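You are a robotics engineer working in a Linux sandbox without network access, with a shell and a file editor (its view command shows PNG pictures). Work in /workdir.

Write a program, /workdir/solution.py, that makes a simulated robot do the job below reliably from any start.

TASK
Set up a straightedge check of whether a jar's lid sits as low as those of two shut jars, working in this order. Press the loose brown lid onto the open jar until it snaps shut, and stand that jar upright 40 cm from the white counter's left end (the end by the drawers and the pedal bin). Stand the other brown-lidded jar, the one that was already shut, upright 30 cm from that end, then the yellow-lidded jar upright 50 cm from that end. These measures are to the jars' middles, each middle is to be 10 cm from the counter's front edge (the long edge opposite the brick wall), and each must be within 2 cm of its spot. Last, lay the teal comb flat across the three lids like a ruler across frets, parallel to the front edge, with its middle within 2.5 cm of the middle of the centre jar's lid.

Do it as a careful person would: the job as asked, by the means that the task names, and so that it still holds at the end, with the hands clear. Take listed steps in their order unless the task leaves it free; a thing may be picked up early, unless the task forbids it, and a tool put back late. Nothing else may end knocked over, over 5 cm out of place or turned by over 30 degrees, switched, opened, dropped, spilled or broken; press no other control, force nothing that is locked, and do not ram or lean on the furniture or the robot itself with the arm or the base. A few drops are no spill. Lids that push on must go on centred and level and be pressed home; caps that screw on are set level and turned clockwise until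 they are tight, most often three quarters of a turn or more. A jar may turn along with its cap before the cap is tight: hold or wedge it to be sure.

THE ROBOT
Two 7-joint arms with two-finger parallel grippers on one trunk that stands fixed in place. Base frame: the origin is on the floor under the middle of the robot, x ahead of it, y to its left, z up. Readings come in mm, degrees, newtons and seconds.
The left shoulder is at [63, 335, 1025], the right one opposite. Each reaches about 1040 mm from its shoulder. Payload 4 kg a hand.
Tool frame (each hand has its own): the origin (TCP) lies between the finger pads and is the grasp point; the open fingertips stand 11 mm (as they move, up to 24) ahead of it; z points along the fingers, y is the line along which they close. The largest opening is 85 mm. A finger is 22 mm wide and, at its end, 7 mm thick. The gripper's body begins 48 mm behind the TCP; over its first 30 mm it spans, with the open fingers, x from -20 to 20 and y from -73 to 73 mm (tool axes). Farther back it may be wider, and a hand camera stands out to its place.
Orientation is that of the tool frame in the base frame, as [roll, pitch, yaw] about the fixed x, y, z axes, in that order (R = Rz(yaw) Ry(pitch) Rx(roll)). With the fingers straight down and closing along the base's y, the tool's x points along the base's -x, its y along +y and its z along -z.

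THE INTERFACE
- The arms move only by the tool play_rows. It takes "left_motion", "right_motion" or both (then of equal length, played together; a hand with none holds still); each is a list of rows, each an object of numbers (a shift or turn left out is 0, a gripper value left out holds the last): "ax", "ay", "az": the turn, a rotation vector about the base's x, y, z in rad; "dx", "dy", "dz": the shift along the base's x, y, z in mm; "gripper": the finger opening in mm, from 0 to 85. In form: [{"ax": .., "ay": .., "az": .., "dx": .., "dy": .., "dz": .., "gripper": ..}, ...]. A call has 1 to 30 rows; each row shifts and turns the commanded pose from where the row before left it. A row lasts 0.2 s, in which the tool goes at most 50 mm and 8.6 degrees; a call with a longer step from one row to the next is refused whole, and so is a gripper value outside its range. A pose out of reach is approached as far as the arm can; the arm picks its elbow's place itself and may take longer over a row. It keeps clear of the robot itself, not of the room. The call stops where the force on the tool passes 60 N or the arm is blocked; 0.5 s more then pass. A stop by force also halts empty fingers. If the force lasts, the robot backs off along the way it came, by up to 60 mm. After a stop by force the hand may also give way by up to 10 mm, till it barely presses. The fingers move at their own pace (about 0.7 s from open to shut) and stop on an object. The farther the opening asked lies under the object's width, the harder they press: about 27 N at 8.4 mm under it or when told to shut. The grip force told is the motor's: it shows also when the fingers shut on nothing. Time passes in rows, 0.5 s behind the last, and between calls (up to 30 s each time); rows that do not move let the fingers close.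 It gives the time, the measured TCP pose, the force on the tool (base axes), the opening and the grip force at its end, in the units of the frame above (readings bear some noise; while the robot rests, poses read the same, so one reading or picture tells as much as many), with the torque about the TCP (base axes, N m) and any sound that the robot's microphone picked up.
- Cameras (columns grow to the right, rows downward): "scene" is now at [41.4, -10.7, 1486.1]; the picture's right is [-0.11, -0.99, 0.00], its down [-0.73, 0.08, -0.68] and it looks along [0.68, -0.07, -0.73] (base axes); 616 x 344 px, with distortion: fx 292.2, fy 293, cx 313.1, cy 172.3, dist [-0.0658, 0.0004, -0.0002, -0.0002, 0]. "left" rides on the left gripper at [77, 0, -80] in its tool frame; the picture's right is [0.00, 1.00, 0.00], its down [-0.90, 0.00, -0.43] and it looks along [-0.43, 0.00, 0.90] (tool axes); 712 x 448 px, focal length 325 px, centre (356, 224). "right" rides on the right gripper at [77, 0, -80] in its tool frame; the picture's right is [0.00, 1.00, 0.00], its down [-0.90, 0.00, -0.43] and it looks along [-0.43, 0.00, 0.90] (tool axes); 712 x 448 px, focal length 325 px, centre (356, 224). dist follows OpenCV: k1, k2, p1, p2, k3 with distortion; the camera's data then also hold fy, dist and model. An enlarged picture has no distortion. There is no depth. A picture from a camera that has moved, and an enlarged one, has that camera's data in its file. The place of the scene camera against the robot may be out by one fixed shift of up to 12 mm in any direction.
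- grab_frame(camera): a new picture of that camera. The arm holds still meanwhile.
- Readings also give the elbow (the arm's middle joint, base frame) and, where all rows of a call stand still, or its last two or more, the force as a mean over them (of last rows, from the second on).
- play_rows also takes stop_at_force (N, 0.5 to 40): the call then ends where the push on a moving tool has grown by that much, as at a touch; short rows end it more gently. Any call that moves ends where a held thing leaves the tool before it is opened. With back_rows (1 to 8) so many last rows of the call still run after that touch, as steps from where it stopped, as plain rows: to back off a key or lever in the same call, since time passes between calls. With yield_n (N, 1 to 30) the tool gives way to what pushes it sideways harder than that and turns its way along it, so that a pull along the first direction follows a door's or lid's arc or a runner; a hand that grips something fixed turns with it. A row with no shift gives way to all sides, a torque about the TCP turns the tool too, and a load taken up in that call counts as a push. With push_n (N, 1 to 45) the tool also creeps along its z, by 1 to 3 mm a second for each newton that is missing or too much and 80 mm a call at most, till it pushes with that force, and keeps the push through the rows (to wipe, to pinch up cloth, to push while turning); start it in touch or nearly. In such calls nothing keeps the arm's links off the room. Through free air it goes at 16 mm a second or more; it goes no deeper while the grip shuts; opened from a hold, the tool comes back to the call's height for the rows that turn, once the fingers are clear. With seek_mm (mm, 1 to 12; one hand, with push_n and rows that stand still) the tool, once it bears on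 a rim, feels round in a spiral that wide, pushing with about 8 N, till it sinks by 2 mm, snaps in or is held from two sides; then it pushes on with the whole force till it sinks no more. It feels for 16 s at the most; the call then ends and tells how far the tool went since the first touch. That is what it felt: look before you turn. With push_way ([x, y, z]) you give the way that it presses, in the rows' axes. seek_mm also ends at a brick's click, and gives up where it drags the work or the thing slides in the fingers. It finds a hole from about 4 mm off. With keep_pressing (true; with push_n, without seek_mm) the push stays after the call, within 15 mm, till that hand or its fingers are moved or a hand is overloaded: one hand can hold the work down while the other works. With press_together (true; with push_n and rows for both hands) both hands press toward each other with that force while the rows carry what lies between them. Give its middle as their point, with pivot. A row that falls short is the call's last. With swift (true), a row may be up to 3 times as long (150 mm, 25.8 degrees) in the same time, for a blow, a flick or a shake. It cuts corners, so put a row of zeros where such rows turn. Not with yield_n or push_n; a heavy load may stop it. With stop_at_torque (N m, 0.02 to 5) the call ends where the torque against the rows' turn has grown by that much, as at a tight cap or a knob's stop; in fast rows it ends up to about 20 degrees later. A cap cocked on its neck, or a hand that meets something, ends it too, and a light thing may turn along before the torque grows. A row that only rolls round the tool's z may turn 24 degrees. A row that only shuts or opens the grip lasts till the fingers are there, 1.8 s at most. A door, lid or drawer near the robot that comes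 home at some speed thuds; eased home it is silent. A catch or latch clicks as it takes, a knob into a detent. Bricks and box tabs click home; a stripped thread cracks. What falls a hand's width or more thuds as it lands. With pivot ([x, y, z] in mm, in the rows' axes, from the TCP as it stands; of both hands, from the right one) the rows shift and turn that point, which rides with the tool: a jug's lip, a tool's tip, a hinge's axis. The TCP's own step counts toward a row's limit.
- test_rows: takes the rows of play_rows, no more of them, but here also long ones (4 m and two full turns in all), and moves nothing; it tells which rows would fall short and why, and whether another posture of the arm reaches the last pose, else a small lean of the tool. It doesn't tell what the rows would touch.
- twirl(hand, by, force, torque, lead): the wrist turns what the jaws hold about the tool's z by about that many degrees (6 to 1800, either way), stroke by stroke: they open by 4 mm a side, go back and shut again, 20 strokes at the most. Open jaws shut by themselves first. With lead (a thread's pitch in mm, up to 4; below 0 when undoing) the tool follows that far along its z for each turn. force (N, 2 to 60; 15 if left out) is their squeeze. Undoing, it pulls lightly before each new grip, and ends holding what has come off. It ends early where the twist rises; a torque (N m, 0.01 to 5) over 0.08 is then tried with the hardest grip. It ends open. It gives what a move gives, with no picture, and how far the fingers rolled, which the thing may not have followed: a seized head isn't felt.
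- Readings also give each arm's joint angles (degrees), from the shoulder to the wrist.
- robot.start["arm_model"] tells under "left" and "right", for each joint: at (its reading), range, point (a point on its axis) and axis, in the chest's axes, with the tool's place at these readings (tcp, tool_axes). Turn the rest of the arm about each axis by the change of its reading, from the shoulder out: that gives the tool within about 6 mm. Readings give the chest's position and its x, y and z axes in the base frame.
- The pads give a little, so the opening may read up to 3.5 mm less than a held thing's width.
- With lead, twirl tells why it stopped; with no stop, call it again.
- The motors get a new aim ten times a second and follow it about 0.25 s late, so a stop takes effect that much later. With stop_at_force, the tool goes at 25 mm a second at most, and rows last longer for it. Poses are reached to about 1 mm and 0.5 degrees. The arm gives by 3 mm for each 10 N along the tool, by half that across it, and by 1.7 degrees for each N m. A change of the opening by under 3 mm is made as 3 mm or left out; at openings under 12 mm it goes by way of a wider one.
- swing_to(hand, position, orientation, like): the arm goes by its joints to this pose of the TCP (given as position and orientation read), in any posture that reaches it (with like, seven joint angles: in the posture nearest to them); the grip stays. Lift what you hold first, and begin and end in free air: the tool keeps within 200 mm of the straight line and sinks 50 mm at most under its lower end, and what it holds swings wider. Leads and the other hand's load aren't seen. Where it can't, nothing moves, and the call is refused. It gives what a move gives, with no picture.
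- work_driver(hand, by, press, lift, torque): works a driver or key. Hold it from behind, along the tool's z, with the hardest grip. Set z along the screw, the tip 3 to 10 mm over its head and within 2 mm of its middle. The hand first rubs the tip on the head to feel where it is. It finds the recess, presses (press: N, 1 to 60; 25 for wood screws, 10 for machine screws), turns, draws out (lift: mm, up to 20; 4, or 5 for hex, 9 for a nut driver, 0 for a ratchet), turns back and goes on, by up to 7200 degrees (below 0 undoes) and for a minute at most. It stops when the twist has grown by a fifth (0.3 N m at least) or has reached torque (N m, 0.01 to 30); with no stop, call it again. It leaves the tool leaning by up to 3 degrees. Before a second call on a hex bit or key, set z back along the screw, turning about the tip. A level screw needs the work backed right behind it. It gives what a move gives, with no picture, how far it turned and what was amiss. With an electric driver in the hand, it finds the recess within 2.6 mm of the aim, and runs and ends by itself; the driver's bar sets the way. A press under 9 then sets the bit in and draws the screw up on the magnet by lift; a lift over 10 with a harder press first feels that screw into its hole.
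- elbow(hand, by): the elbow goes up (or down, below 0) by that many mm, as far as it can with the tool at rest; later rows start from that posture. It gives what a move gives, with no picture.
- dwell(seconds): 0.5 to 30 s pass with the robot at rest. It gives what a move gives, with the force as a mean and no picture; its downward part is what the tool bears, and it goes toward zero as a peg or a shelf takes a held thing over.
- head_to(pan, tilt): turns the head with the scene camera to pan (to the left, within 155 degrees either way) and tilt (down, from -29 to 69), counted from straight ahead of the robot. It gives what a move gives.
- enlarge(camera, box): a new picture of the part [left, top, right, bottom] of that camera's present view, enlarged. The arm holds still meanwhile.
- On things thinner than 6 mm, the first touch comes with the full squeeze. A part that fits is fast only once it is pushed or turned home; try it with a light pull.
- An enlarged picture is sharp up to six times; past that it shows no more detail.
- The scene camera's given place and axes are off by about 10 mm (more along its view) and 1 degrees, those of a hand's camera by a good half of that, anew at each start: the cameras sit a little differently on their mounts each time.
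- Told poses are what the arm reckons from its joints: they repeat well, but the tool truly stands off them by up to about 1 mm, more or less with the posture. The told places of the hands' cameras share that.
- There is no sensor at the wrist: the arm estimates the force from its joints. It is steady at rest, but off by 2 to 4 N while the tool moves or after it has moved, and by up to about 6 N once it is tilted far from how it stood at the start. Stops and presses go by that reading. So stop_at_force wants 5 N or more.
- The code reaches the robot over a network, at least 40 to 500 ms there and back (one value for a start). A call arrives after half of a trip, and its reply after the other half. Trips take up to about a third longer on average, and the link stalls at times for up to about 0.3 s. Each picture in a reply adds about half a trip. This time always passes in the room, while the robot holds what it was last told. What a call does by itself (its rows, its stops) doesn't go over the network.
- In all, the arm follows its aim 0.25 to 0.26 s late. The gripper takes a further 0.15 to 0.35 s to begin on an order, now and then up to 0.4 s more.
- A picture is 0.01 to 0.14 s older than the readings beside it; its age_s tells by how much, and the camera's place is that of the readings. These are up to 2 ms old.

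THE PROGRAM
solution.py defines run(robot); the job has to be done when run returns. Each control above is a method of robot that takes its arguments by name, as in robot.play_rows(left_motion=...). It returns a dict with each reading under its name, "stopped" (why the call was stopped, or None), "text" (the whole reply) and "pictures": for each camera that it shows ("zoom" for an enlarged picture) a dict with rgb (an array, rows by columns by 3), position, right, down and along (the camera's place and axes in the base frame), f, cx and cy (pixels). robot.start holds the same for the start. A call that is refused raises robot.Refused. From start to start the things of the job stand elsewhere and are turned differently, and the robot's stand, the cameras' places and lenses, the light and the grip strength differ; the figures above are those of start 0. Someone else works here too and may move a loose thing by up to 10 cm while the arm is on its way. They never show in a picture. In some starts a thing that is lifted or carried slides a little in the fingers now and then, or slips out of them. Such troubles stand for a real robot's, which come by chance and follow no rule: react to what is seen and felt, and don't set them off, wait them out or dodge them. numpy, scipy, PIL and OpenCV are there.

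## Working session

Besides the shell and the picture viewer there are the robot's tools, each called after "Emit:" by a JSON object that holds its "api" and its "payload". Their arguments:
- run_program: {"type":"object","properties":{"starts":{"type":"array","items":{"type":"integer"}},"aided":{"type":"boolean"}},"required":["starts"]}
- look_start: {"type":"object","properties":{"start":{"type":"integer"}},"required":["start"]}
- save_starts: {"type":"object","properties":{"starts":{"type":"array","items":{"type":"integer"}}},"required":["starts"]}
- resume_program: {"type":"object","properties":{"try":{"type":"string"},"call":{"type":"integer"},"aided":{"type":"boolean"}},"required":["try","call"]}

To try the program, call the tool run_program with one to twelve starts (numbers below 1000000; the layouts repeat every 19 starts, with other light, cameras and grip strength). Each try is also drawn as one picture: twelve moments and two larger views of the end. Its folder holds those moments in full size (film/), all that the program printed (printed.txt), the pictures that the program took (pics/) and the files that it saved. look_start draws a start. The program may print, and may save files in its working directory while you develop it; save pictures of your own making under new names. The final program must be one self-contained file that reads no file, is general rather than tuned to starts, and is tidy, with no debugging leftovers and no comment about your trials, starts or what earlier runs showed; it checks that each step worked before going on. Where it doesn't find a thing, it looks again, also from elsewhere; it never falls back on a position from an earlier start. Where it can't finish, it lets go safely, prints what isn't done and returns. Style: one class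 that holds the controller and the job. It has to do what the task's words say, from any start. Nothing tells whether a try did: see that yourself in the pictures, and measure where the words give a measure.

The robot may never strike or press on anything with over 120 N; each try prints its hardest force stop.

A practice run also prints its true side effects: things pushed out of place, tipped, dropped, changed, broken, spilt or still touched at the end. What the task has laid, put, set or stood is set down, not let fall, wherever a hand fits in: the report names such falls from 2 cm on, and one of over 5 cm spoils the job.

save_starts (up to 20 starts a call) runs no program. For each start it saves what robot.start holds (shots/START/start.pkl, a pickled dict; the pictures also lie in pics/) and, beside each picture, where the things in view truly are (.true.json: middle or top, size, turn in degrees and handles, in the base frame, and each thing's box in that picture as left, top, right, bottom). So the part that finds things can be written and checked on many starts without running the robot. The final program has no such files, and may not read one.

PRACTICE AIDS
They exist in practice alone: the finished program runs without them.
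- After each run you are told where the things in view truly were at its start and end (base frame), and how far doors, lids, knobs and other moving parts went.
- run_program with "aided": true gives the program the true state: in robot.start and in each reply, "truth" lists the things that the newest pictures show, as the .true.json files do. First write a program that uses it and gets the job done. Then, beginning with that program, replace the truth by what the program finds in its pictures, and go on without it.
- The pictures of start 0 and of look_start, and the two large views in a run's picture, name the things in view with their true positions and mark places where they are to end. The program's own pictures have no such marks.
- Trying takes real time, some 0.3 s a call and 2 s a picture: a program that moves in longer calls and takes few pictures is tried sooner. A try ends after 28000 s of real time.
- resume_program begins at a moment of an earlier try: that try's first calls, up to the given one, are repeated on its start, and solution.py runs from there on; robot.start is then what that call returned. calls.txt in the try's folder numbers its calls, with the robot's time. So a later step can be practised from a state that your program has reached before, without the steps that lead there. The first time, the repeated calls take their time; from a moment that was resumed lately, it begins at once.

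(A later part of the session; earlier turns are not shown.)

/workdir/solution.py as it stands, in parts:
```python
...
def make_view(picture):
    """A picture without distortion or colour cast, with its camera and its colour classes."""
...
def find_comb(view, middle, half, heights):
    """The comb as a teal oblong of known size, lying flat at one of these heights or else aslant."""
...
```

```bash
cd /workdir && sed -n 190,565p parts/c_job.py
```

```text
    def take(self, name, goal):
        """Grips a thing, wherever it now is, and lifts it a little. Gives the plan for carrying it, or None."""
        thing = self.things[name]
        for _ in range(5):
            if name in SPOTS and self.blocker(name, goal):
                return None
            plan = self.plan(name, goal)
            if plan is None:
                self.drag_free(name)
                continue
            self.hand, planned = plan.hand, self.layout()
            self.travel(at_height(plan.pick, self.safe_height()), opening=self.opening_for(thing))
            view = self.picture(self.hand)
            if name not in self.update(view) and not self.resight(view, thing, 12):
                self.find(name)
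            elif np.linalg.norm(self.layout() - planned, axis=1).max() < 10:
                if self.lower_around(name, plan) and self.grip(name):
                    self.move(shifted(self.aim[self.hand], LIFT * UP), speed=50)
                    if self.check_held() is not None:
                        return plan
                self.release()
                self.find(name)
        return None

    def layout(self):
        """A row of numbers for each thing, which changes by 10 where it shifts 10 mm or tilts 10 degrees."""
        return np.array([np.r_[thing.top, np.degrees(thing.normal)] for thing in self.things.values()])

    def lower_around(self, name, plan):
        """Brings the open fingers down round a thing and checks that it is still between them."""
        thing, flat = self.things[name], name in THICKNESS
        heading = plan.pick[3] + (wrap(thing.yaw - plan.pick[3], 180) if name == "comb" else 0)
        pose = self.grip_pose(name, thing.top, thing.normal, heading, plan.lean, plan.along)
        growth = (tip_depth(self.width(thing)) - tip_depth(self.opening_for(thing))) * -axes_of(pose)[2, 2]
        on_counter = flat and thing.top[2] < self.counter + THICKNESS[name] + 2
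        self.move(at_height(pose, self.safe_height()))
        if self.move(shifted(pose, (-growth - 5 if on_counter else -2 if flat else 0) * UP), speed=25, guard=6):
            felt = shifted(self.aim[self.hand], (growth + (0.7 if name == "lid" else -0.9)) * UP)
            if felt[2] - pose[2] > (4 if flat else 0):
                self.mark_obstacle(felt, self.opening_for(thing))
                return False
            self.move(felt, speed=30)
        return slant(thing.normal) > 6 or self.resight(self.picture(self.hand), thing, 5.5)

    def grip(self, name):
        """Shuts the fingers on a thing, which centres it between them."""
        thing = self.things[name]
        self.play([{"gripper": self.width(thing) - 12}])
        self.held = thing
        self.note_hold()
        thing.hold[0, 1] = 0
        self.follow_hand()
        return self.holding()

    def holding(self):
        return (self.held is not None and self.reading[self.hand + "_grasp_force"] > 5
                and abs(self.reading[self.hand + "_grip_width"] - self.width(self.held)) < 6)

    def note_hold(self):
        """Records how the held thing sits in the hand."""
        pose = self.measured(self.hand)
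        direction = tipping(self.held.normal) @ way(self.held.yaw)
        self.held.hold = np.array([self.held.top - pose[:3], self.held.normal, direction]) @ axes_of(pose)

    def follow_hand(self):
        pose = self.measured(self.hand)
        offset, self.held.normal, direction = self.held.hold @ axes_of(pose).T
        self.held.top, self.held.yaw = pose[:3] + offset, np.degrees(np.arctan2(direction[1], direction[0]))

    def check_held(self):
        """Measures anew how the thing sits in the hand. Gives the view, or None if the thing is lost."""
        if not self.holding():
            return None
        thing, view = self.held, self.picture(self.hand)
        for found in self.sightings(view, thing.kind, thing.top, 50, thing.normal):
            if found.exact and np.linalg.norm(found.top - thing.top) < 30:
                thing.top, thing.yaw = view.origin + self.depth_scale * (found.top - view.origin), found.yaw
                if np.linalg.norm(found.normal - thing.normal) > 0.04:
                    thing.normal = found.normal
                self.note_hold()
                break
        return view

    def placing_pose(self, top, heading):
        """The pose that has the held thing level at this point: near this heading, the comb along the edge."""
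        pose = self.measured(self.hand)
        offset, normal, direction = self.held.hold
        axes = axes_of(pose)
        axes = tipping(axes @ normal).T @ axes
        turn = heading - pose_of(pose[:3], axes, pose[3])[3]
        if self.held.kind == "comb":
            direction = axes @ direction
            turn += wrap(self.yaw - turn - np.degrees(np.arctan2(direction[1], direction[0])), 180)
        axes = Rotation.from_euler("z", turn, degrees=True).as_matrix() @ axes
        return pose_of(top - axes @ offset, axes, heading)

    def raise_held(self, z):
        """Brings the held thing's top up to this height. False if the thing is lost."""
        if self.holding():
            self.move(shifted(self.aim[self.hand], max(z - self.held.top[2], 0) * UP), speed=80)
        return self.holding()

    def carry(self, plan):
        """Carries the held thing along its route, checking the hold on the way. False if it is lost."""
        if not self.raise_held(plan.route[0][2]):
            return False
        for point, heading in zip(plan.route[1:], plan.headings[1:]):
            if self.move(self.placing_pose(point, heading), speed=110):
                return False
            if self.check_held() is None or self.held.top[2] < point[2] - 10:
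                return False
        self.move(self.placing_pose(plan.route[-1], plan.heading), speed=50)
        if self.holding():
            self.move(self.placing_pose(plan.goal + 9 * UP, plan.heading), speed=25, guard=6)
        return self.holding()

    def set_down(self):
        """Lowers the held thing till it bears, and lets go."""
        if self.holding():
            pose = self.aim[self.hand]
            near = max(pose[2] - 30, self.counter + 5)
            if not self.move(at_height(pose, near), speed=10, guard=6):
                self.move(at_height(pose, self.counter + 5), speed=25, guard=6)
        else:
            print("The hold was lost.")
        thing, self.held = self.held, None
        self.play([{"gripper": self.opening_for(thing)}])

    def release(self):
        """Ends any hold safely and raises the hand clear of the things."""
        if self.held is not None:
            self.set_down()
        self.rise()

    def drag_free(self, name):
        """Slides a flat thing that the fingers don't fit round into the open, by a press on its top."""
        thing = self.things[name]
        if name not in THICKNESS:
            raise RuntimeError(f"no hand can get round the {name}")
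        others = [t for other, t in self.things.items() if other != name]
        outline = footprint(thing) * [1, 1, 0] + self.counter * UP

        def freedom(shift):
            gaps = [min(gap_to(t, outline + part * shift).min() for t in others) for part in (0, 0.2, 0.6, 1)]
            blocked = min(gaps) < min(gaps[0], 2) - 0.5 or self.edge_gap(outline + shift).min() < 10
            return min(gaps[-1], 60) + min(self.room_at(outline + shift).min(), 25) - 0.2 * apart(shift, UP) - (
                1000 * blocked)

        shift = max((length * way(a) for length in (30, 50, 70) for a in range(0, 360, 15)), key=freedom)
        self.hand, pose = self.poke_pose(thing, thing.top + 8 * unit(shift), shift)
        self.travel(at_height(pose, self.safe_height()), opening=0)
        if self.move(shifted(pose, -6 * UP), speed=20, guard=6):
            pressing = shifted(self.aim[self.hand], -2.5 * UP)
            self.move(pressing, speed=20)
            self.move(shifted(pressing, shift), speed=30)
        self.rise()
        self.find(name)

    # ------------------------------------------------------------ planning

    @staticmethod
    def width(thing):
        return COMB_WIDTH if thing.kind == "comb" else 2 * LID_RADIUS

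    def opening_for(self, thing):
        return min(self.width(thing) + 13, WIDE_OPEN)

    def safe_height(self):
        return self.counter + SHUT_HEIGHT + 52

    def grip_pose(self, name, top, normal, heading, lean, along=0):
        """The pose that grips a jar by its lid, or a flat thing with the fingertips at its underside."""
        axes = tipping(normal) @ axes_of((0, 0, 0, heading, lean, 0))
        if name not in THICKNESS:
            return pose_of(top - 3 * normal, axes, heading)
        bearing_length = min(2 * PAD_HALF_WIDTH, THICKNESS[name] / max(np.tan(np.radians(lean)), 1e-3))
        low_corner = (top - THICKNESS[name] * normal
                      + (along - bearing_length / 2) * tipping(normal) @ way(heading))
        return pose_of(low_corner - axes @ [-PAD_HALF_WIDTH, 0, tip_depth(self.width(self.things[name]))],
                       axes, heading)

    def pose_cost(self, hand, pose, opening, others):
        """How awkward a pose is; infinite if it is out of reach or the hand would hit something."""
        span = max(stretch(hand, pose), stretch(hand, at_height(pose, self.safe_height())))
        if span > ARM_SPAN or pose[4] < -20:
            return np.inf
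        points = pose[:3] + hand_points(opening) @ axes_of(pose).T
        gap = min((gap_to(thing, points).min() for thing in others), default=np.inf)
        low = points[points[:, 2] < self.counter + 22]
        room = self.room_at(low).min() if len(low) else np.inf
        return (np.inf if gap < 1 else 3 * max(0, 14 - gap) + 3 * max(0, 10 - room) + 0.2 * max(0, span - 690)
                + 0.04 * abs(pose[3] - bearing(hand, pose)) + 0.35 * abs(pose[4]) + 0.7 * abs(pose[5]))

    def placing_cost(self, hand, name, goal, heading, lean):
        """How awkward it is to set a thing down like this. The lid is to stay over the counter on its way."""
        others = [t for other, t in self.things.items() if name not in (other, "comb") and apart(t.top, goal) > 10]
        pose = self.grip_pose(name, goal, UP, heading, lean)
        overhang = max(0, 55 - self.edge_gap(goal - SIGHTING_GAP * way(heading))) if name == "lid" else 0
        return self.pose_cost(hand, pose, self.opening_for(self.things[name]), others) + 2 * overhang

    def plan(self, name, goal):
        """The hand, the lean and the headings for taking a thing to a goal; None if none will do."""
        thing, opening = self.things[name], self.opening_for(self.things[name])
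        others = [t for other, t in self.things.items() if other != name]
        if thing.top[2] > self.counter + 15 and name in THICKNESS:
            others = [t for t in others if apart(footprint(thing), t.top).min() > LID_RADIUS]
        route = self.route(name, goal)
        step, alongs = (180, (0, -25, 25)) if name == "comb" else (15, (0,))
        options = []
        for hand, lean in product(SHOULDER, range(0, 56, 4)):
            picks, puts = [], []
            for turn in range(-180, 181, step):
                heading = (wrap(thing.yaw, 180) if name == "comb" else self.yaw) + turn
                for along in alongs:
                    pose = self.grip_pose(name, thing.top, thing.normal, heading, lean, along)
                    picks.append((self.pose_cost(hand, pose, opening, others) + 0.4 * abs(along), pose, along))
                puts.append((self.placing_cost(hand, name, goal, self.yaw + turn, lean), self.yaw + turn))
            options += [(a + b + 0.15 * abs(heading - pose[3]) + 4 * (hand != self.hand),
                         hand, lean, pose, along, heading)
                        for (a, pose, along), (b, heading) in product(picks, puts) if a + b < np.inf]
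        for _, hand, lean, pose, along, heading in sorted(options, key=lambda option: option[0]):
            headings = np.linspace(pose[3], heading, len(route))
            if all(stretch(hand, self.grip_pose(name, point, UP, h, lean, along)) <= ARM_SPAN
                   for point, h in zip(route, headings)):
                return SimpleNamespace(hand=hand, lean=lean, pick=pose, along=along, heading=heading,
                                       route=route, headings=headings, source=thing.top, goal=goal)
        return None

    def route(self, name, goal):
        """Waypoints for a thing's top. A jar goes low and round the others where there is a way."""
        thing = self.things[name]
        above = self.counter + SHUT_HEIGHT + 13 + THICKNESS.get(name, SHUT_HEIGHT)
        best = (np.inf, [at_height(thing.top, above), at_height(goal, above)])
        if name in THICKNESS:
            return best[1]
        start, end = (at_height(point, self.counter + SHUT_HEIGHT + LIFT) for point in (thing.top, goal))
        tall = np.array([t.top for other, t in self.things.items() if other != name and other not in THICKNESS])
        side = np.cross(UP, end - start) / max(apart(start, end), 1)
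        for offset, first, second in product(range(-160, 161, 10), (0, 0.15, 0.3, 0.5), (0.55, 0.7, 0.85, 1)):
            corners = [start, *(start + part * (end - start) + offset * side for part in (first, second)), end]
            points = np.vstack([np.linspace(a, b, 15) for a, b in zip(corners, corners[1:])])
            gap = apart(points[:, None], tall).min(axis=1) - 2 * LID_RADIUS - 8
            inside = self.edge_gap(points)
            if gap.min() < min(gap[0], gap[-1], 4) - 1 or inside.min() < min(inside[0], inside[-1], 45) - 1:
                continue
            cost = (apart(points[1:], points[:-1]).sum() + 8 * max(0, 16 - gap.min())
                    + 2 * max(0, JAR_RADIUS + 5 - self.room_at(points).min()))
            if cost < best[0] - 0.1:
                best = (cost, corners if offset else [start, end])
        return best[1]

    def poke_pose(self, thing, point, shift=0.0):
        """The hand and the pose that put the shut fingertips on a point of a thing's top and can slide it."""
        others = [t for t in self.things.values() if t is not thing and apart(t.top, thing.top) > 10]
        options = []
        for hand, lean, turn in product(SHOULDER, range(0, 46, 5), range(-180, 181, 15)):
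            pose = np.array([0, 0, 0, self.yaw + turn, lean, 0])
            pose[:3] = point - axes_of(pose) @ [-PAD_HALF_WIDTH * (lean > 0), 0, tip_depth(0)]
            cost = max(self.pose_cost(hand, end, 0, others) for end in (pose, shifted(pose, shift)))
            options.append((cost + 0.65 * lean + 4 * (hand != self.hand), hand, pose))
        cost, hand, pose = min(options, key=lambda option: option[0])
        if cost == np.inf:
            raise RuntimeError("no hand can get at a thing that has to be moved")
        return hand, pose

    def free_place(self, name):
        """The nearest place for a thing's top that is handy and clear of the other things and the jars' spots."""
        thing = self.things[name]
        others = [t for other, t in self.things.items() if other != name]
        others += [SimpleNamespace(kind="open", top=self.spot(jar), normal=UP) for jar in SPOTS]

        def cost(place):
            outline = footprint(thing, place, self.yaw)
            gap = min(gap_to(other, outline).min() for other in others)
            cramp = max(0, 420 - min(apart(place, shoulder) for shoulder in SHOULDER.values()))
            return (apart(place, thing.top) + 20 * max(0, 48 - gap) + 20 * max(0, 18 - self.room_at(outline).min())
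                    + 50 * max(0, 20 - self.edge_gap(outline).min()) + 5 * cramp)

        place = min((self.on_counter(s, d) for s in range(80, 661, 15) for d in range(60, 271, 10)), key=cost)
        return place + THICKNESS.get(name, SHUT_HEIGHT) * UP

    def on_counter(self, from_end, from_front):
        return at_height(self.corner + from_end * way(self.yaw) + from_front * way(self.yaw + 90), self.counter)

    def spot(self, name):
        return self.on_counter(*SPOTS[name]) + SHUT_HEIGHT * UP

    def edge_gap(self, points):
        """How far inside the front edge and the left end the points are."""
        return np.minimum((points - self.corner) @ way(self.yaw), (points - self.corner) @ way(self.yaw + 90))

    def room_at(self, points):
        """The distance from each point to the nearest clutter on the counter."""
        return map_coordinates(self.room, ((points - self.map[0, 0])[:, :2] / 4.0).T, order=1, mode="nearest")

    def mark_obstacle(self, pose, opening):
        for side in (-1, 1):
            self.clutter |= apart(self.map, pose[:3] + axes_of(pose) @ finger_points(opening, side)[1]) < 6
        self.room = 4.0 * distance_transform_edt(~self.clutter)

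    # ------------------------------------------------------------ looking

    def survey(self):
        """Finds the counter's edges, calibrates both hand cameras and finds the things."""
        for hand in ("right", "left"):
            self.hand = hand
            self.move(shifted(self.aim[hand], max(PARKED[hand][2] - self.aim[hand][2], 0) * UP))
            self.move(PARKED[hand], opening=WIDE_OPEN)
            self.posture[hand] = list(self.reading[hand + "_joint angles"])
        for pan, tilt in ((0, 56), (-20, 50), (20, 62)):
            self.robot.head_to(pan=pan, tilt=tilt)
            found = fit_corner(*counter_edges(self.picture("scene"), (550, 0), 520, self.counter),
                               np.arange(-90, 90, 0.5))
            if found:
                break
        else:
            raise RuntimeError("the counter's corner is not in view")
        self.corner, self.yaw = found
        views = self.calibrate("right", [(560, 150), (380, 150)]) + self.calibrate("left", [(330, 150), (170, 150)])
        self.measure_counter(views)
        self.identify(views)

    def calibrate(self, hand, stations):
        """Looks over the counter, then at one lid from several sides, to learn how the camera truly sits."""
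        self.hand = hand
        overviews, views = [self.view_from_above(self.on_counter(*station)) for station in stations], []
        for _ in range(3):
            lids = [lid for view in overviews[-len(stations):] for lid in find_lids(
                view, *sight_area(view, self.counter), (self.counter + LID_HEIGHT, self.counter + SHUT_HEIGHT))]
            if lids:
                target = min(lids, key=lambda lid: (not lid.exact, apart(lid.top, SHOULDER[hand]))).top
                for turn, lean, aside in ((80, 0, 0), (25, 40, 60), (-25, 10, -60), (-80, 0, 0)):
                    heading = bearing(hand, target) + turn
                    self.travel(self.viewing_pose(hand, target + aside * way(heading + 90), 170, heading, lean))
                    views.append(self.picture(hand))
                fit = fit_mount(overviews + views, self.counter)
                if fit:
                    self.mount[hand], self.counter = fit
                    for view in overviews:
                        remount(view, self.mount[hand])
                    return overviews
            overviews += [self.view_from_above(self.on_counter(s, 200)) for s in (200, 550)]
        raise RuntimeError(f"the {hand} camera shows no lid to be calibrated on")

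    def measure_counter(self, views):
        for station in ((120, 120), (450, 120), None):
            edges = [counter_edges(view, *sight_area(view, self.counter), self.counter) for view in views]
            edges = [(points[keep], normals[keep]) for view, (points, normals) in zip(views, edges)
                     for keep in [np.sum((points - view.origin) * normals, axis=1) > -10]]
            found = fit_corner(*(np.vstack(column) for column in zip(*edges)),
                               self.yaw + np.arange(-5, 5, 0.25), self.corner)
            if found:
                self.corner, self.yaw = found
                return
            if station:
                views.append(self.view_from_above(self.on_counter(*station)))
        raise RuntimeError("the counter's edges can't be made out")

    def identify(self, views):
        """Names the things: the newest good sighting of each counts."""
        more = [("left", 200, 150), ("right", 560, 150), ("left", 400, 220), ("right", 680, 200), ("left", 100, 250)]
        while True:
            for view in views:
                for found in sorted(self.all_sightings(view), key=lambda f: f.exact):
                    low = found.top[2] < self.counter + 30
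                    name = {"open": "centre jar", "yellow": "yellow jar", "comb": "comb",
                            "brown": "lid" if low else "brown jar"}[found.kind]
                    known = self.things.get(name)
                    if known is None or (found.likeness > known.likeness if found.kind == "open" else found.exact):
                        self.things[name] = found
            if len(self.things) == 5 and (self.things["centre jar"].likeness > 0.5 or not more):
                break
            if not more:
                missing = {"lid", "comb", *SPOTS} - set(self.things)
                self.things = {}
                raise RuntimeError("not found: " + ", ".join(sorted(missing)))
```

```bash
cd /workdir && cat parts/z_dev.py parts/x_hook.py; sed -n 135,175p runs/022_start131/calls.txt | cut -c1-400; ls runs/022_start131 runs/022_start131/pics | head -40
```

```text
# ---- development only: log beliefs against the truth
import pickle, traceback
class Dev(StraightedgeCheck):
    def __init__(s, robot):
        super().__init__(robot); s.truth=None; s.saved=[]
    def tru(s, thing):
        T=s.truth or []
        nm={'open':'body butter jar','comb':'comb'}.get(thing.kind,'lid')
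        T=[t for t in T if t['name']==nm]
        if not T: return ''
        t=min(T,key=lambda t:apart(t['centre'],thing.top))
        e=thing.top-np.r_[t['centre'][:2],t['foot_top_z'][1]]
        return 'err(%.1f %.1f %.1f'%tuple(e)+(' yaw %.1f'%wrap(thing.yaw-t['yaw'],180) if nm=='comb' else '')+(' truetilt %s'%t['tilt'] if t['tilt'] else '')+')'
    def desc(s,n,t): return f"{n} {np.round(t.top,1)} sl {slant(t.normal):.1f} {s.tru(t)}"
    def play(s, rows, **o):
        r=super().play(rows,**o); h=s.hand; l=s.reading
        print(f"   t={l['t']} {h[0]} {np.round(s.measured(h),1).tolist()} Fz={l[h+'_ft_force'][2]} w={l[h+'_grip_width']} g={l[h+'_grasp_force']} {o or ''} {(r or '')[:90]} {l.get('heard','')}", [x for x in l['text'].split('\n') if 'short' in x and not r] or '')
        return r
    def picture(s, camera):
        grab=s.robot.grab_frame; got={}
        class P:
            def __getattr__(_,k): return getattr(real,k)
            def grab_frame(_,**k):
                r=grab(**k); got.update(r); return r
        real=s.robot; s.robot=P()
        try: v=super().picture(camera)
        finally: s.robot=real
        s.truth=got.get('truth')
        s.saved.append(dict(camera=camera,pic=got['pictures'][camera],truth=s.truth,mount=s.mount.get(camera),reading={k:v for k,v in s.reading.items() if k not in('pictures','truth')},held=s.held and s.held.kind,who=[f.name for f in traceback.extract_stack()[-4:-1]]))
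        print('   PIC',len(s.saved)-1,camera,s.saved[-1]['who'])
        return v
    def update(s,view):
        r=super().update(view); print('  seen:',' | '.join(n[:6]+' '+(s.tru(s.things[n]) or str(np.round(s.things[n].top))) for n in r)); return r
    def resight(s,view,thing,leeway):
        r=super().resight(view,thing,leeway); print('  resight',r,s.desc('',thing)); return r
    def check_held(s):
        b=s.held.top.copy() if s.held is not None else 0
        r=super().check_held()
        print('  held:', s.desc('',s.held)+f' change {np.round(s.held.top-b,1)}' if r is not None else 'LOST'); return r
    def calibrate(s,hand,st):
        r=super().calibrate(hand,st); m=s.mount[hand]; print('MOUNT',hand,np.round(m[:3],1),np.round(np.degrees(m[3:]),2),'counter %.1f'%s.counter); return r
    def survey(s):
        super().survey()
        T=[t for t in s.robot.start.get('truth',[]) if t['name'].startswith('counter')]
        print('CORNER',np.round(s.corner[:2],1),'%.2f'%s.yaw, 'err %s'%np.round((s.corner-(np.array(T[0]['top'])-410*way(-45)-130*way(45)))[:2],1) if T else '')
        for n,t in s.things.items(): print('THING',s.desc(n,t))
    def plan(s,name,goal):
        p=super().plan(name,goal); print('  plan',name,p and (p.hand,p.lean,round(p.pick[3]),round(p.heading),p.along,np.round(p.route).tolist())); return p
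    def sight_jar(s,plan):
        r=super().sight_jar(plan); print('  jar',r,s.desc('',s.things['centre jar'])); return r
    def run(s):
        try: super().run()
        except Exception: traceback.print_exc(); print(traceback.format_exc())
        pickle.dump(dict(saved=s.saved,clutter=s.clutter,counter=s.counter,corner=s.corner,yaw=s.yaw,mount=s.mount),open('log.pkl','wb'))
        print(' '*3000)
def run(robot):
    Dev(robot).run()

import copy
class Hook(Dev):
    MOVES, SLIPS = 1, 4
    def __init__(s, robot):
        super().__init__(robot); s.rng=np.random.default_rng(int(robot.start['pictures']['scene']['rgb'].sum())+SEED); s.secret=False
        s.moves,s.slips=s.MOVES,s.SLIPS; s.spin=0
    def width(s,thing): return 64 if thing.kind=='open' else super().width(thing)
    def set_down(s):
        if s.secret and s.spin and s.holding():
            s.move(s.aim[s.hand]+[0,0,0,s.spin,0,0],speed=50)
        super().set_down()
    def next_step(s):
        todo=['lid','centre jar'] if 'lid' in s.things else [n for n in SPOTS if not s.stands(n)][:1] or ([] if s.comb_lies() else ['comb'])
        if todo and s.moves and s.rng.random()<0.4:
            name=s.rng.choice(todo) if s.rng.random()<0.7 else s.rng.choice(list(s.things))
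            t=s.things[name]; old=copy.copy(t); others=[o for o in s.things.values() if o is not t]
            for _ in range(200):
                top=at_height(t.top+s.rng.uniform(40,100)*way(s.rng.uniform(0,360)),s.counter+THICKNESS.get(name,RIM_HEIGHT if t.kind=='open' else SHUT_HEIGHT))
                o=footprint(t,top,s.yaw)*[1,1,0]+s.counter*UP
                if min(gap_to(x,o).min() for x in others)>8 and s.edge_gap(o).min()>10 and s.room_at(o).min()>8 and s.plan_ok(name,top): break
            else: top=None
            if top is not None:
                s.moves-=1; s.secret=True; s.spin=0
                print('HOOK move',name[:6],np.round(top-t.top)[:2]); s.put(name,top); s.secret=False
                s.things[name].top,s.things[name].yaw=old.top,old.yaw; print('HOOKED')
        return super().next_step()
    def plan_ok(s,name,top): return StraightedgeCheck.plan(s,name,top) is not None
    def move(s,pose,speed=220,opening=None,guard=None):
        a=s.aim[s.hand]; pose=np.array(pose,float)
        if not s.secret and s.slips and s.holding() and not guard and apart(a,pose)>25 and s.rng.random()<(.55 if s.held.kind=='comb' else .5 if s.held is s.things.get('lid') else .05):
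            s.slips-=1+(s.held.kind!='comb'); f=s.rng.uniform(0.1,1)
            print('HOOK slip',s.held.kind,'%.2f'%f)
            super().move(a+f*(pose-a),speed); s.play([{'gripper':min(s.width(s.held)+8,85)}]); s.follow_hand()
            s.play([{'gripper':s.width(s.held)-12}])
            return 'left the tool'
        return super().move(pose,speed,opening,guard)
SEED=0
def run(robot):
    Hook(robot).run()
135 251.4 s grab_frame
136 252.7 s play_rows
137 253.9 s play_rows
138 256.4 s play_rows
139 257.6 s play_rows
140 259.0 s play_rows
141 260.8 s play_rows
142 261.1 s grab_frame
143 265.4 s play_rows
144 269.3 s play_rows
145 269.6 s grab_frame
146 271.1 s play_rows
147 275.5 s play_rows
148 275.9 s grab_frame
149 277.8 s play_rows
150 279.0 s play_rows
151 279.3 s grab_frame
152 281.2 s play_rows
153 282.2 s play_rows
154 282.5 s grab_frame
155 283.8 s play_rows
156 284.8 s play_rows
157 288.7 s play_rows
158 291.6 s play_rows
159 293.2 s play_rows
160 294.8 s play_rows
161 296.0 s play_rows
162 297.3 s play_rows
163 297.6 s grab_frame
164 300.2 s play_rows
165 300.5 s grab_frame
166 302.0 s play_rows
167 304.5 s play_rows
168 304.8 s grab_frame
169 306.6 s play_rows
170 308.1 s play_rows
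171 309.1 s play_rows
172 310.1 s play_rows
173 311.8 s play_rows
174 312.1 s grab_frame
175 314.7 s play_rows
runs/022_start131:
calls.txt
film
film.png
pics
printed.txt
solution.py

runs/022_start131/pics:
000_left.json
000_left.png
000_right.json
000_right.png
000_scene.json
000_scene.png
008_scene.json
008_scene.png
010_right.json
010_right.png
013_right.json
013_right.png
015_right.json
015_right.png
018_right.json
018_right.png
020_right.json
020_right.png
023_right.json
023_right.png
027_left.json
027_left.png
030_left.json
030_left.png
033_left.json
033_left.png
035_left.json
035_left.png
038_left.json
038_left.png
040_left.json
```

```bash
cd /workdir && head -c 1500 runs/022_start131/printed.txt; echo; wc -l runs/022_start131/calls.txt; ls runs/022_start131/pics | grep png | wc -l; python3 - <<'E'
import json,glob
for f in sorted(glob.glob('runs/022_start131/pics/*.json'),key=lambda f:int(f.split('/')[-1].split('_')[0]))[:120]:
    d=json.load(open(f))
    n=int(f.split('/')[-1].split('_')[0])
    if n>130 and n<290: print(f.split('/')[-1], [round(x,1) for x in d['position']], [round(x,2) for x in d['along']])
E
sed -n 175,260p runs/022_start131/calls.txt | tr '\n' ';'
```

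```text
Shutting the open jar.
Standing the centre jar.
Standing the brown jar.
Standing the yellow jar.
Laying the comb.
Laying the comb.
The hold was lost.
The hold was lost.
The hold was lost.
The hold was lost.
The hold was lost.
Laying the comb.
The hold was lost.
The hold was lost.
The hold was lost.
The hold was lost.
The hold was lost.
Laying the comb.
The hold was lost.
The hold was lost.
The hold was lost.
The hold was lost.
The hold was lost.
Laying the comb.
The hold was lost.
The hold was lost.
The hold was lost.
The hold was lost.
The hold was lost.
Laying the comb.
The hold was lost.
The hold was lost.
The hold was lost.
The hold was lost.
The hold was lost.
Laying the comb.
The hold was lost.
The hold was lost.
The hold was lost.
The hold was lost.
The hold was lost.
Laying the comb.
The hold was lost.
The hold was lost.
The hold was lost.
The hold was lost.
The hold was lost.
Laying the comb.
The hold was lost.
The hold was lost.
The hold was lost.
The hold was lost.
The hold was lost.
Laying the comb.
The hold was lost.
The hold was lost.
The hold was lost.
The hold was lost.
The hold was lost.
Laying the comb.
The hold was lost.
The hold was lost.
The hold was lost.
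The hold was lost.
The hold was lost.
Laying the comb.
The hold was lost.
The hold was lost.
The hold was lost.
The hold was lost.
The hold was lost.
Laying the comb.
The hold was lost.
The hold was lost.
The hold was lost.
The hold was lost.
The hold was lost.
Laying the comb.
The hold was lost.
The ho
1532 runs/022_start131/calls.txt
456
132_right.json [671.4, -225.0, 1029.1] [-0.43, 0.0, -0.9]
135_right.json [671.0, -224.6, 1047.6] [-0.43, 0.0, -0.9]
139_right.json [664.0, -51.6, 1047.8] [-0.43, 0.0, -0.9]
141_right.json [604.8, 26.2, 1047.6] [-0.43, 0.0, -0.9]
143_right.json [499.1, -1.6, 1048.8] [-0.43, 0.0, -0.9]
151_right.json [433.7, 11.2, 1169.0] [-0.04, -0.04, -1.0]
153_right.json [747.9, -126.3, 1089.4] [-0.36, -0.0, -0.93]
156_right.json [748.6, -125.5, 1035.3] [-0.36, -0.0, -0.93]
160_right.json [748.9, -125.7, 1053.0] [-0.36, -0.0, -0.93]
163_right.json [632.1, -141.4, 1053.7] [-0.36, -0.0, -0.93]
171_right.json [578.6, -135.6, 1168.7] [-0.06, -0.02, -1.0]
174_left.json [592.0, -19.7, 1098.2] [-0.22, 0.21, -0.95]
178_left.json [592.7, -20.8, 1011.3] [-0.21, 0.21, -0.95]
181_left.json [592.9, -20.6, 1028.0] [-0.21, 0.21, -0.95]
184_left.json [591.3, -23.9, 1080.3] [-0.22, 0.21, -0.95]
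194_left.json [559.4, 10.5, 1168.5] [-0.05, 0.04, -1.0]
196_left.json [579.8, -7.7, 1106.0] [-0.26, 0.23, -0.94]
199_left.json [582.8, -8.5, 1069.8] [-0.27, 0.25, -0.93]
206_left.json [562.2, 14.1, 1168.8] [-0.06, 0.04, -1.0]
208_left.json [578.9, -7.7, 1105.0] [-0.26, 0.23, -0.94]
211_left.json [580.1, -8.9, 1071.6] [-0.28, 0.25, -0.93]
217_left.json [559.4, 12.9, 1169.3] [-0.06, 0.03, -1.0]
219_left.json [578.5, -7.5, 1102.7] [-0.27, 0.24, -0.93]
222_left.json [580.1, -9.1, 1061.8] [-0.28, 0.26, -0.92]
228_left.json [559.0, 12.9, 1169.1] [-0.05, 0.03, -1.0]
231_left.json [579.1, -7.2, 1104.9] [-0.26, 0.23, -0.94]
234_left.json [582.1, -8.7, 1079.3] [-0.28, 0.24, -0.93]
239_left.json [559.6, 13.8, 1169.3] [-0.05, 0.04, -1.0]
241_left.json [579.6, -7.0, 1104.3] [-0.26, 0.23, -0.94]
244_left.json [581.8, -7.9, 1068.8] [-0.28, 0.25, -0.93]
250_left.json [561.6, 14.6, 1168.8] [-0.05, 0.04, -1.0]
252_left.json [558.2, 11.8, 1168.6] [-0.05, 0.04, -1.0]
254_left.json [578.6, -7.1, 1104.0] [-0.27, 0.23, -0.94]
257_left.json [582.0, -7.2, 1073.6] [-0.28, 0.24, -0.93]
263_left.json [560.6, 11.9, 1169.3] [-0.05, 0.04, -1.0]
265_left.json [578.8, -7.4, 1107.5] [-0.26, 0.23, -0.94]
268_left.json [581.8, -8.2, 1081.5] [-0.27, 0.24, -0.93]
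273_left.json [560.6, 13.6, 1169.1] [-0.05, 0.04, -1.0]
275_left.json [579.9, -8.0, 1104.0] [-0.26, 0.24, -0.94]
279_left.json [581.6, -8.5, 1057.5] [-0.28, 0.26, -0.92]
285_left.json [560.5, 13.6, 1169.3] [-0.05, 0.04, -1.0]
287_left.json [579.6, -7.8, 1104.5] [-0.27, 0.23, -0.94]
175 314.7 s play_rows;176 315.1 s grab_frame;177 316.6 s play_rows;178 318.8 s play_rows;179 319.1 s grab_frame;180 320.9 s play_rows;181 322.4 s play_rows;182 323.6 s play_rows;183 325.2 s play_rows;184 325.5 s grab_frame;185 328.0 s play_rows;186 328.3 s grab_frame;187 329.7 s play_rows;188 332.7 s play_rows;189 333.1 s grab_frame;190 334.8 s play_rows;191 336.4 s play_rows;192 337.6 s play_rows;193 339.1 s play_rows;194 340.5 s play_rows;195 340.8 s grab_frame;196 343.6 s play_rows;197 343.9 s grab_frame;198 345.4 s play_rows;199 347.4 s play_rows;200 347.7 s grab_frame;201 349.4 s play_rows;202 351.0 s play_rows;203 352.2 s play_rows;204 353.9 s play_rows;205 354.2 s grab_frame;206 356.8 s play_rows;207 357.1 s grab_frame;208 358.6 s play_rows;209 361.4 s play_rows;210 361.8 s grab_frame;211 363.4 s play_rows;212 365.0 s play_rows;213 366.5 s play_rows;214 368.1 s play_rows;215 368.5 s grab_frame;216 370.2 s play_rows;217 370.6 s grab_frame;218 373.3 s play_rows;219 373.6 s grab_frame;220 375.0 s play_rows;221 377.2 s play_rows;222 377.5 s grab_frame;223 379.3 s play_rows;224 380.7 s play_rows;225 382.3 s play_rows;226 383.9 s play_rows;227 384.3 s grab_frame;228 386.9 s play_rows;229 387.2 s grab_frame;230 388.8 s play_rows;231 390.8 s play_rows;232 391.1 s grab_frame;233 392.7 s play_rows;234 394.1 s play_rows;235 395.3 s play_rows;236 397.0 s play_rows;237 397.3 s grab_frame;238 400.0 s play_rows;239 400.3 s grab_frame;240 401.8 s play_rows;241 404.7 s play_rows;242 405.0 s grab_frame;243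 406.6 s play_rows;244 408.1 s play_rows;245 409.4 s play_rows;246 410.6 s play_rows;247 412.6 s play_rows;248 413.0 s grab_frame;249 415.7 s play_rows;250 416.0 s grab_frame;251 417.5 s play_rows;252 420.7 s play_rows;253 421.1 s grab_frame;254 422.7 s play_rows;255 424.3 s play_rows;256 425.5 s play_rows;257 426.9 s play_rows;258 428.3 s play_rows;259 428.6 s grab_frame;260 431.3 s play_rows;
```

```bash
cd /workdir && cat runs/023_start131/printed.txt | grep -v '^ *$' | tail -45 | cut -c1-260
```

```text
   t=208.2 r [679.1, -126.0, 951.7, 0.1, 4.1, -0.1] Fz=1.7 w=71.7 g=37.7    
   t=209.5 r [679.0, -125.4, 969.0, 0.1, 4.1, 0.0] Fz=-2.2 w=71.7 g=38.3    
   PIC 39 right ['take', 'check_held', 'check_held']
  held:  [ 678.9 -124.7  971.4] sl 0.1 err(0.9 0.3 1.4) change [-0.3  0.7  0.2]
   t=211.0 r [678.9, -125.5, 969.8, 0.1, 4.1, 0.0] Fz=-2.2 w=71.7 g=38.1    
   t=213.0 r [563.7, -141.7, 969.8, 0.2, 4.1, 0.0] Fz=-1.8 w=71.7 g=38.0    
   PIC 40 right ['carry', 'check_held', 'check_held']
  held:  [ 564.  -140.9  972. ] sl 0.1 err(1.0 1.1 1.0) change [ 0.3  0.1 -0.2]
   t=214.7 r [563.9, -141.7, 969.7, 0.1, 4.1, 0.0] Fz=-1.5 w=71.7 g=37.5    
   t=215.9 r [563.1, -141.9, 960.7, 0.1, 4.0, 0.0] Fz=-1.5 w=71.7 g=38.2 {'stop_at_force': 6}   
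   t=218.3 r [563.3, -142.0, 951.9, 0.1, 4.1, -0.1] Fz=0.9 w=71.7 g=38.2 {'stop_at_force': 6} stopped in row 8 (right hand): the force on the tool changed by as much as was asked; the   
   t=220.0 r [563.3, -142.0, 951.9, 0.1, 4.1, -0.1] Fz=0.6 w=85.2 g=0.0    
   t=221.4 r [563.5, -142.0, 1005.8, 0.1, 4.1, -0.1] Fz=0.5 w=85.2 g=0.1    
   t=223.3 r [540.3, -150.0, 1066.8, 21.0, 22.0, -0.2] Fz=-0.4 w=85.2 g=0.1    
   PIC 41 right ['put', 'find', 'view_from_above']
  seen: comb err(-0.5 -0.1 0.9 yaw 0.1) | yellow err(-0.3 1.4 0.9)
Laying the comb.
  plan comb ('left', 4, -45, -45, 0, [[547.0, 24.0, 971.0], [493.0, -71.0, 971.0]])
   t=226.9 r [279.7, -459.9, 1149.6, 20.0, 0.5, 0.2] Fz=0.9 w=85.2 g=0.1    
   t=232.2 l [548.0, 22.5, 1006.4, -44.7, 3.8, 0.0] Fz=-2.1 w=53.1 g=0.1    
   PIC 42 left ['next_step', 'put', 'take']
  seen: comb err(-0.7 0.5 0.9 yaw 0.2) | centre err(-1.1 -0.1 0.9)
   t=233.9 l [548.4, 22.1, 1007.1, -44.7, 4.0, 0.0] Fz=-1.8 w=53.1 g=0.0    
   t=238.6 l [548.3, 23.1, 921.0, -44.7, 4.0, 0.0] Fz=0.6 w=53.1 g=1.0 {'stop_at_force': 6} stopped in row 18 (left hand): the force on the tool changed by as much as was asked; the   
   t=239.6 l [548.4, 23.3, 922.0, -44.7, 4.0, 0.0] Fz=-0.3 w=53.1 g=0.1    
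   PIC 43 left ['put', 'take', 'lower_around']
  resight True  [546.8  23.8 904.9] sl 0.0 err(-0.2 -0.2 0.9 yaw 0.1)
   t=241.8 l [548.7, 23.0, 923.1, -44.7, 4.1, 0.0] Fz=1.6 w=39.9 g=38.1    
   t=243.0 l [548.2, 23.2, 940.9, -44.7, 4.1, 0.0] Fz=-1.1 w=39.9 g=38.5    
   PIC 44 left ['take', 'check_held', 'check_held']
  held:  [547.1  24.7 922.7] sl 0.0 err(0.1 -0.3 1.7 yaw 0.3) change [0.3 0.1 0. ]
   t=245.1 l [548.3, 22.8, 988.1, -44.7, 4.0, 0.0] Fz=-1.3 w=39.9 g=37.7    
   t=246.9 l [494.9, -72.0, 988.8, -44.7, 4.0, 0.1] Fz=-0.9 w=39.9 g=37.4    
   PIC 45 left ['carry', 'check_held', 'check_held']
  held:  [493.3 -70.6 970.6] sl 0.1 err(-0.7 0.4 0.6 yaw 0.2) change [-0.5 -0.2  0. ]
   t=248.5 l [494.5, -72.4, 988.8, -44.7, 4.0, 0.0] Fz=-0.9 w=39.9 g=37.2    
   t=249.7 l [494.2, -72.4, 984.6, -44.7, 4.0, 0.0] Fz=-1.3 w=39.9 g=37.5 {'stop_at_force': 6}   
   t=252.1 l [494.7, -72.1, 976.1, -44.7, 4.0, 0.0] Fz=-0.2 w=39.9 g=37.8 {'stop_at_force': 6} stopped in row 8 (left hand): the force on the tool changed by as much as was asked; the c  
   t=253.5 l [494.7, -72.1, 976.0, -44.7, 4.0, 0.0] Fz=-0.9 w=52.8 g=0.1    
   t=254.7 l [494.3, -72.4, 1006.4, -44.7, 4.1, 0.0] Fz=-1.3 w=52.8 g=0.0    
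   t=256.3 l [474.8, -53.7, 1066.9, -42.9, 22.0, -0.1] Fz=-1.0 w=84.9 g=0.1    
   PIC 46 left ['put', 'find', 'view_from_above']
  seen: centre err(-1.1 -0.1 0.9) | comb err(-1.1 1.1 0.9 yaw 0.3) | brown  err(-0.3 1.1 0.9) | yellow err(-0.3 1.4 0.9)
Stopped: the steps kept failing. Not done: the last check.
   t=261.4 l [281.0, 459.1, 1150.6, -19.9, -0.0, 0.2] Fz=-0.5 w=84.9 g=0.1    
```

```bash
cd /workdir && python3 - <<'E'
import cv2,numpy as np
ids=[174,178,181,184,194,196,199,206,211]
ims=[]
for i in ids:
    im=cv2.imread(f'runs/022_start131/pics/{i:03d}_left.png')
    cv2.putText(im,str(i),(10,30),0,1,(0,0,255),2)
    ims.append(cv2.resize(im,(600,378)))
cv2.imwrite('tmp/redo.png',np.vstack([np.hstack(ims[i:i+3]) for i in (0,3,6)]))
E
diff runs/023_start131/solution.py solution.py | head -12
```

```text
526c526
<             for _ in range(5):
---
>             for _ in range(30):
1304,1362d1303
< 
< 
< # ---- development only: log beliefs against the truth
< import pickle, traceback
< class Dev(StraightedgeCheck):
<     def __init__(s, robot):
<         super().__init__(robot); s.truth=None; s.saved=[]
```

View /workdir/tmp/redo.png

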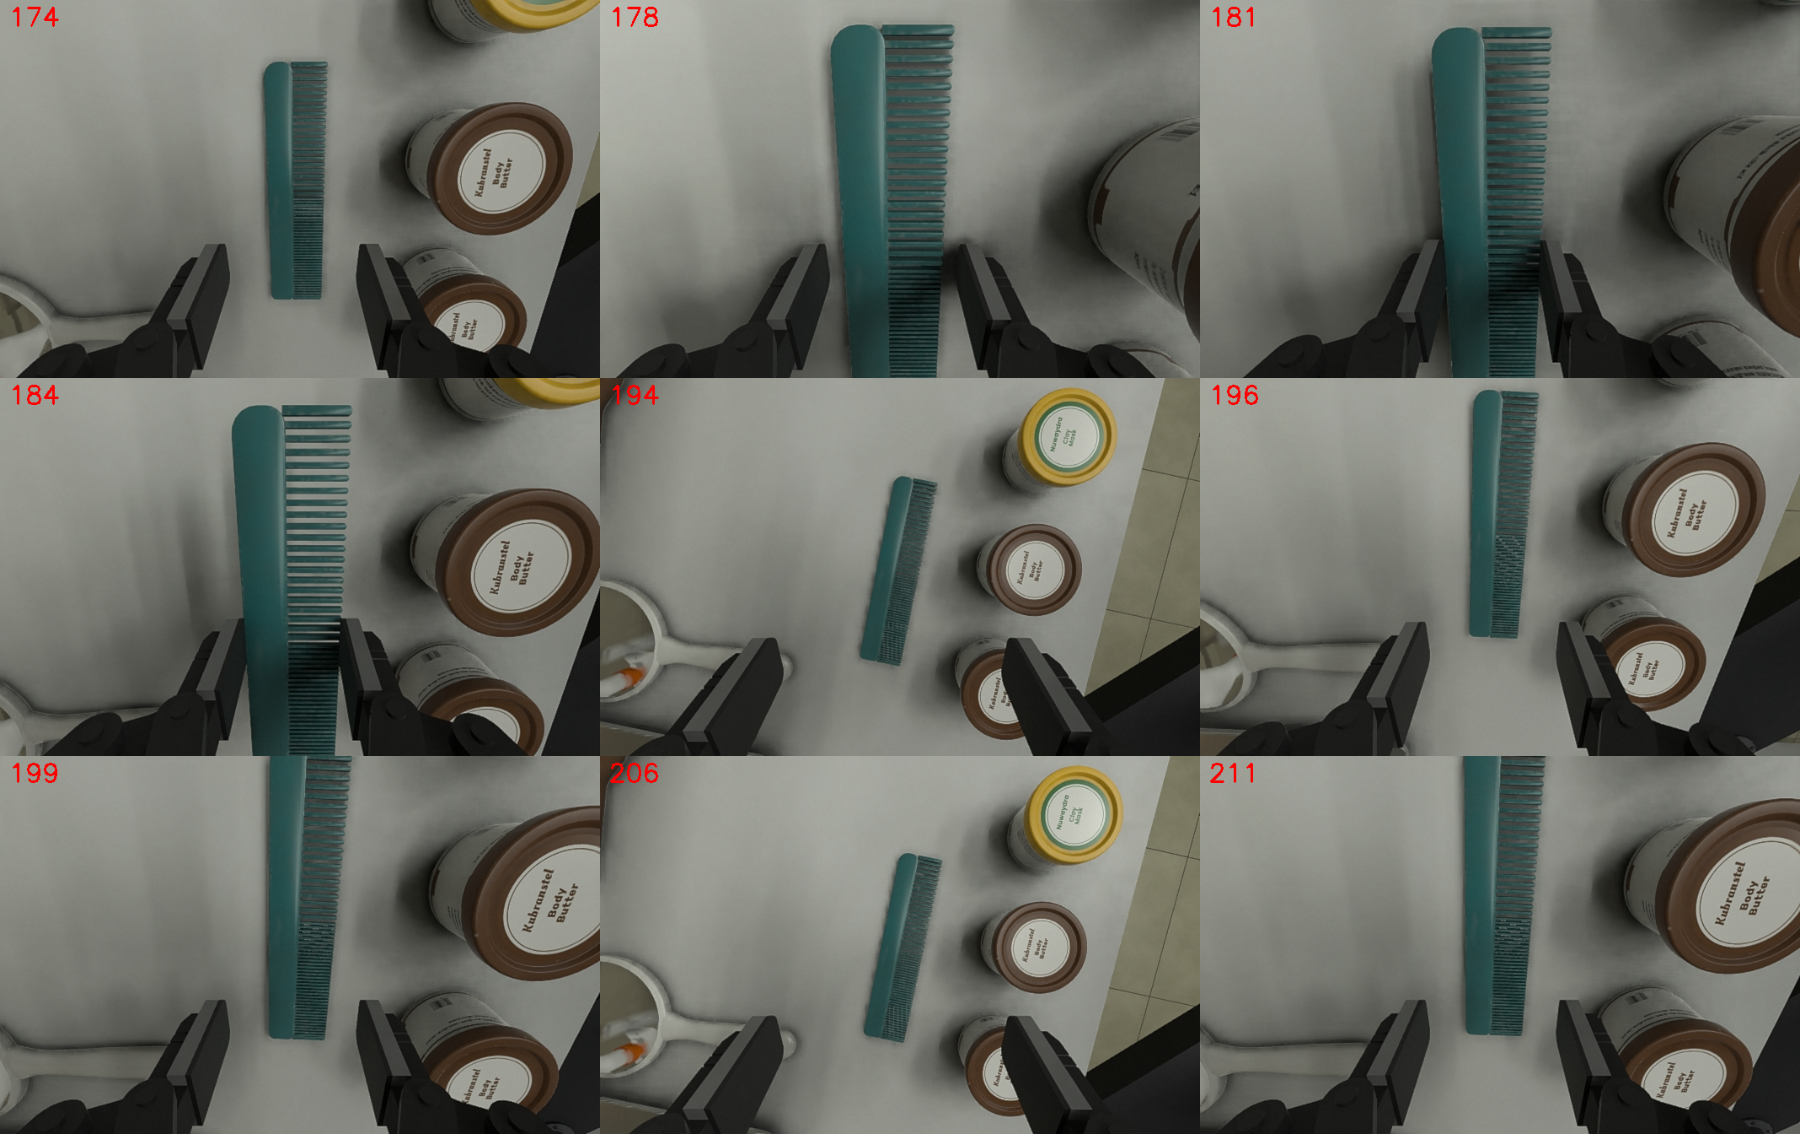

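```bash
cd /workdir && cat runs/022_start131/pics/184_left.json; echo; cat parts/x_stuck.py; ls runs/022_start131/film; cat > tmp/t131.py <<'E'
import sys,json,cv2,numpy as np
sys.path.insert(0,'/workdir')
from solution import *
def V(i):
    d=json.load(open(f'runs/022_start131/pics/{i:03d}_left.json')); d['rgb']=cv2.imread(f'runs/022_start131/pics/{i:03d}_left.png')[...,::-1]
    return make_view(d)
for i in (174,194,196,199,206,208,217):
    v=V(i)
    for hs in ((904,957),(904,),(957,)):
        r=find_comb(v,np.array([520,0,900.]),340,hs)
        print(i,hs,[(np.round(c.top,1),np.round(c.normal,2),round(c.yaw,1),c.exact) for c in r])
E
python3 tmp/t131.py
```

```text
{"position": [591.3, -23.9, 1080.3], "right": [-0.7002, -0.714, 0.0012], "down": [-0.6808, 0.6681, 0.3002], "along": [-0.2152, 0.2094, -0.9539], "f": 324.9, "cx": 356.0, "cy": 224.0, "age_s": 0.104}

class Stuck(Dev):
    def run(s):
        s.posture={'right': [-51.8, -7.9, -17.0, 94.0, -2.5, 93.6, 54.7], 'left': [-51.1, -8.0, -16.4, 94.4, -2.2, 93.1, 54.7]}
        s.hand='right'
        print(s.reading['right_joint angles'],s.aim)
        s.view_from_above(np.array([340,50,900.]),270)
        print(s.reading['right_joint angles'], s.aim)
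        s.withdraw()
        print(s.reading['right_joint angles'], s.aim)
def run(robot):
    Stuck(robot).run()
00_0s.png
01_47s.png
02_110s.png
03_207s.png
04_325s.png
05_500s.png
06_722s.png
07_892s.png
08_1102s.png
09_1433s.png
10_1765s.png
11_2133s.png
174 (904, 957) [(array([548.3,  27. , 914.4]), array([-0.01, -0.02,  1.  ]), np.float64(-44.8), np.True_)]
174 (904,) [(array([547.4,  28.1, 904. ]), array([ 0., -0.,  1.]), np.float64(-44.9), np.True_)]
174 (957,) []
194 (904, 957) [(array([541.5,  26.6, 904. ]), array([ 0., -0.,  1.]), np.float64(-44.1), np.False_)]
194 (904,) [(array([541.5,  26.6, 904. ]), array([ 0., -0.,  1.]), np.float64(-44.1), np.True_)]
194 (957,) []
196 (904, 957) [(array([546.5,  22.3, 914.4]), array([0.01, 0.  , 1.  ]), np.float64(-44.3), np.True_)]
196 (904,) [(array([546.2,  22.4, 904. ]), array([ 0., -0.,  1.]), np.float64(-44.3), np.True_)]
196 (957,) []
199 (904, 957) [(array([540.5,  27.9, 904. ]), array([ 0., -0.,  1.]), np.float64(-44.3), np.False_)]
199 (904,) [(array([540.5,  27.9, 904. ]), array([ 0., -0.,  1.]), np.float64(-44.3), np.True_)]
199 (957,) []
206 (904, 957) [(array([542. ,  24.8, 904. ]), array([ 0., -0.,  1.]), np.float64(-44.3), np.True_)]
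206 (904,) [(array([542. ,  24.8, 904. ]), array([ 0., -0.,  1.]), np.float64(-44.3), np.True_)]
206 (957,) []
208 (904, 957) [(array([546.7,  22.2, 914.1]), array([ 0.02, -0.  ,  1.  ]), np.float64(-44.3), np.True_)]
208 (904,) [(array([546.4,  22.4, 904. ]), array([ 0., -0.,  1.]), np.float64(-44.4), np.True_)]
208 (957,) []
217 (904, 957) [(array([542.9,  24.2, 904. ]), array([ 0., -0.,  1.]), np.float64(-44.3), np.False_)]
217 (904,) [(array([542.9,  24.2, 904. ]), array([ 0., -0.,  1.]), np.float64(-44.3), np.True_)]
217 (957,) []
```

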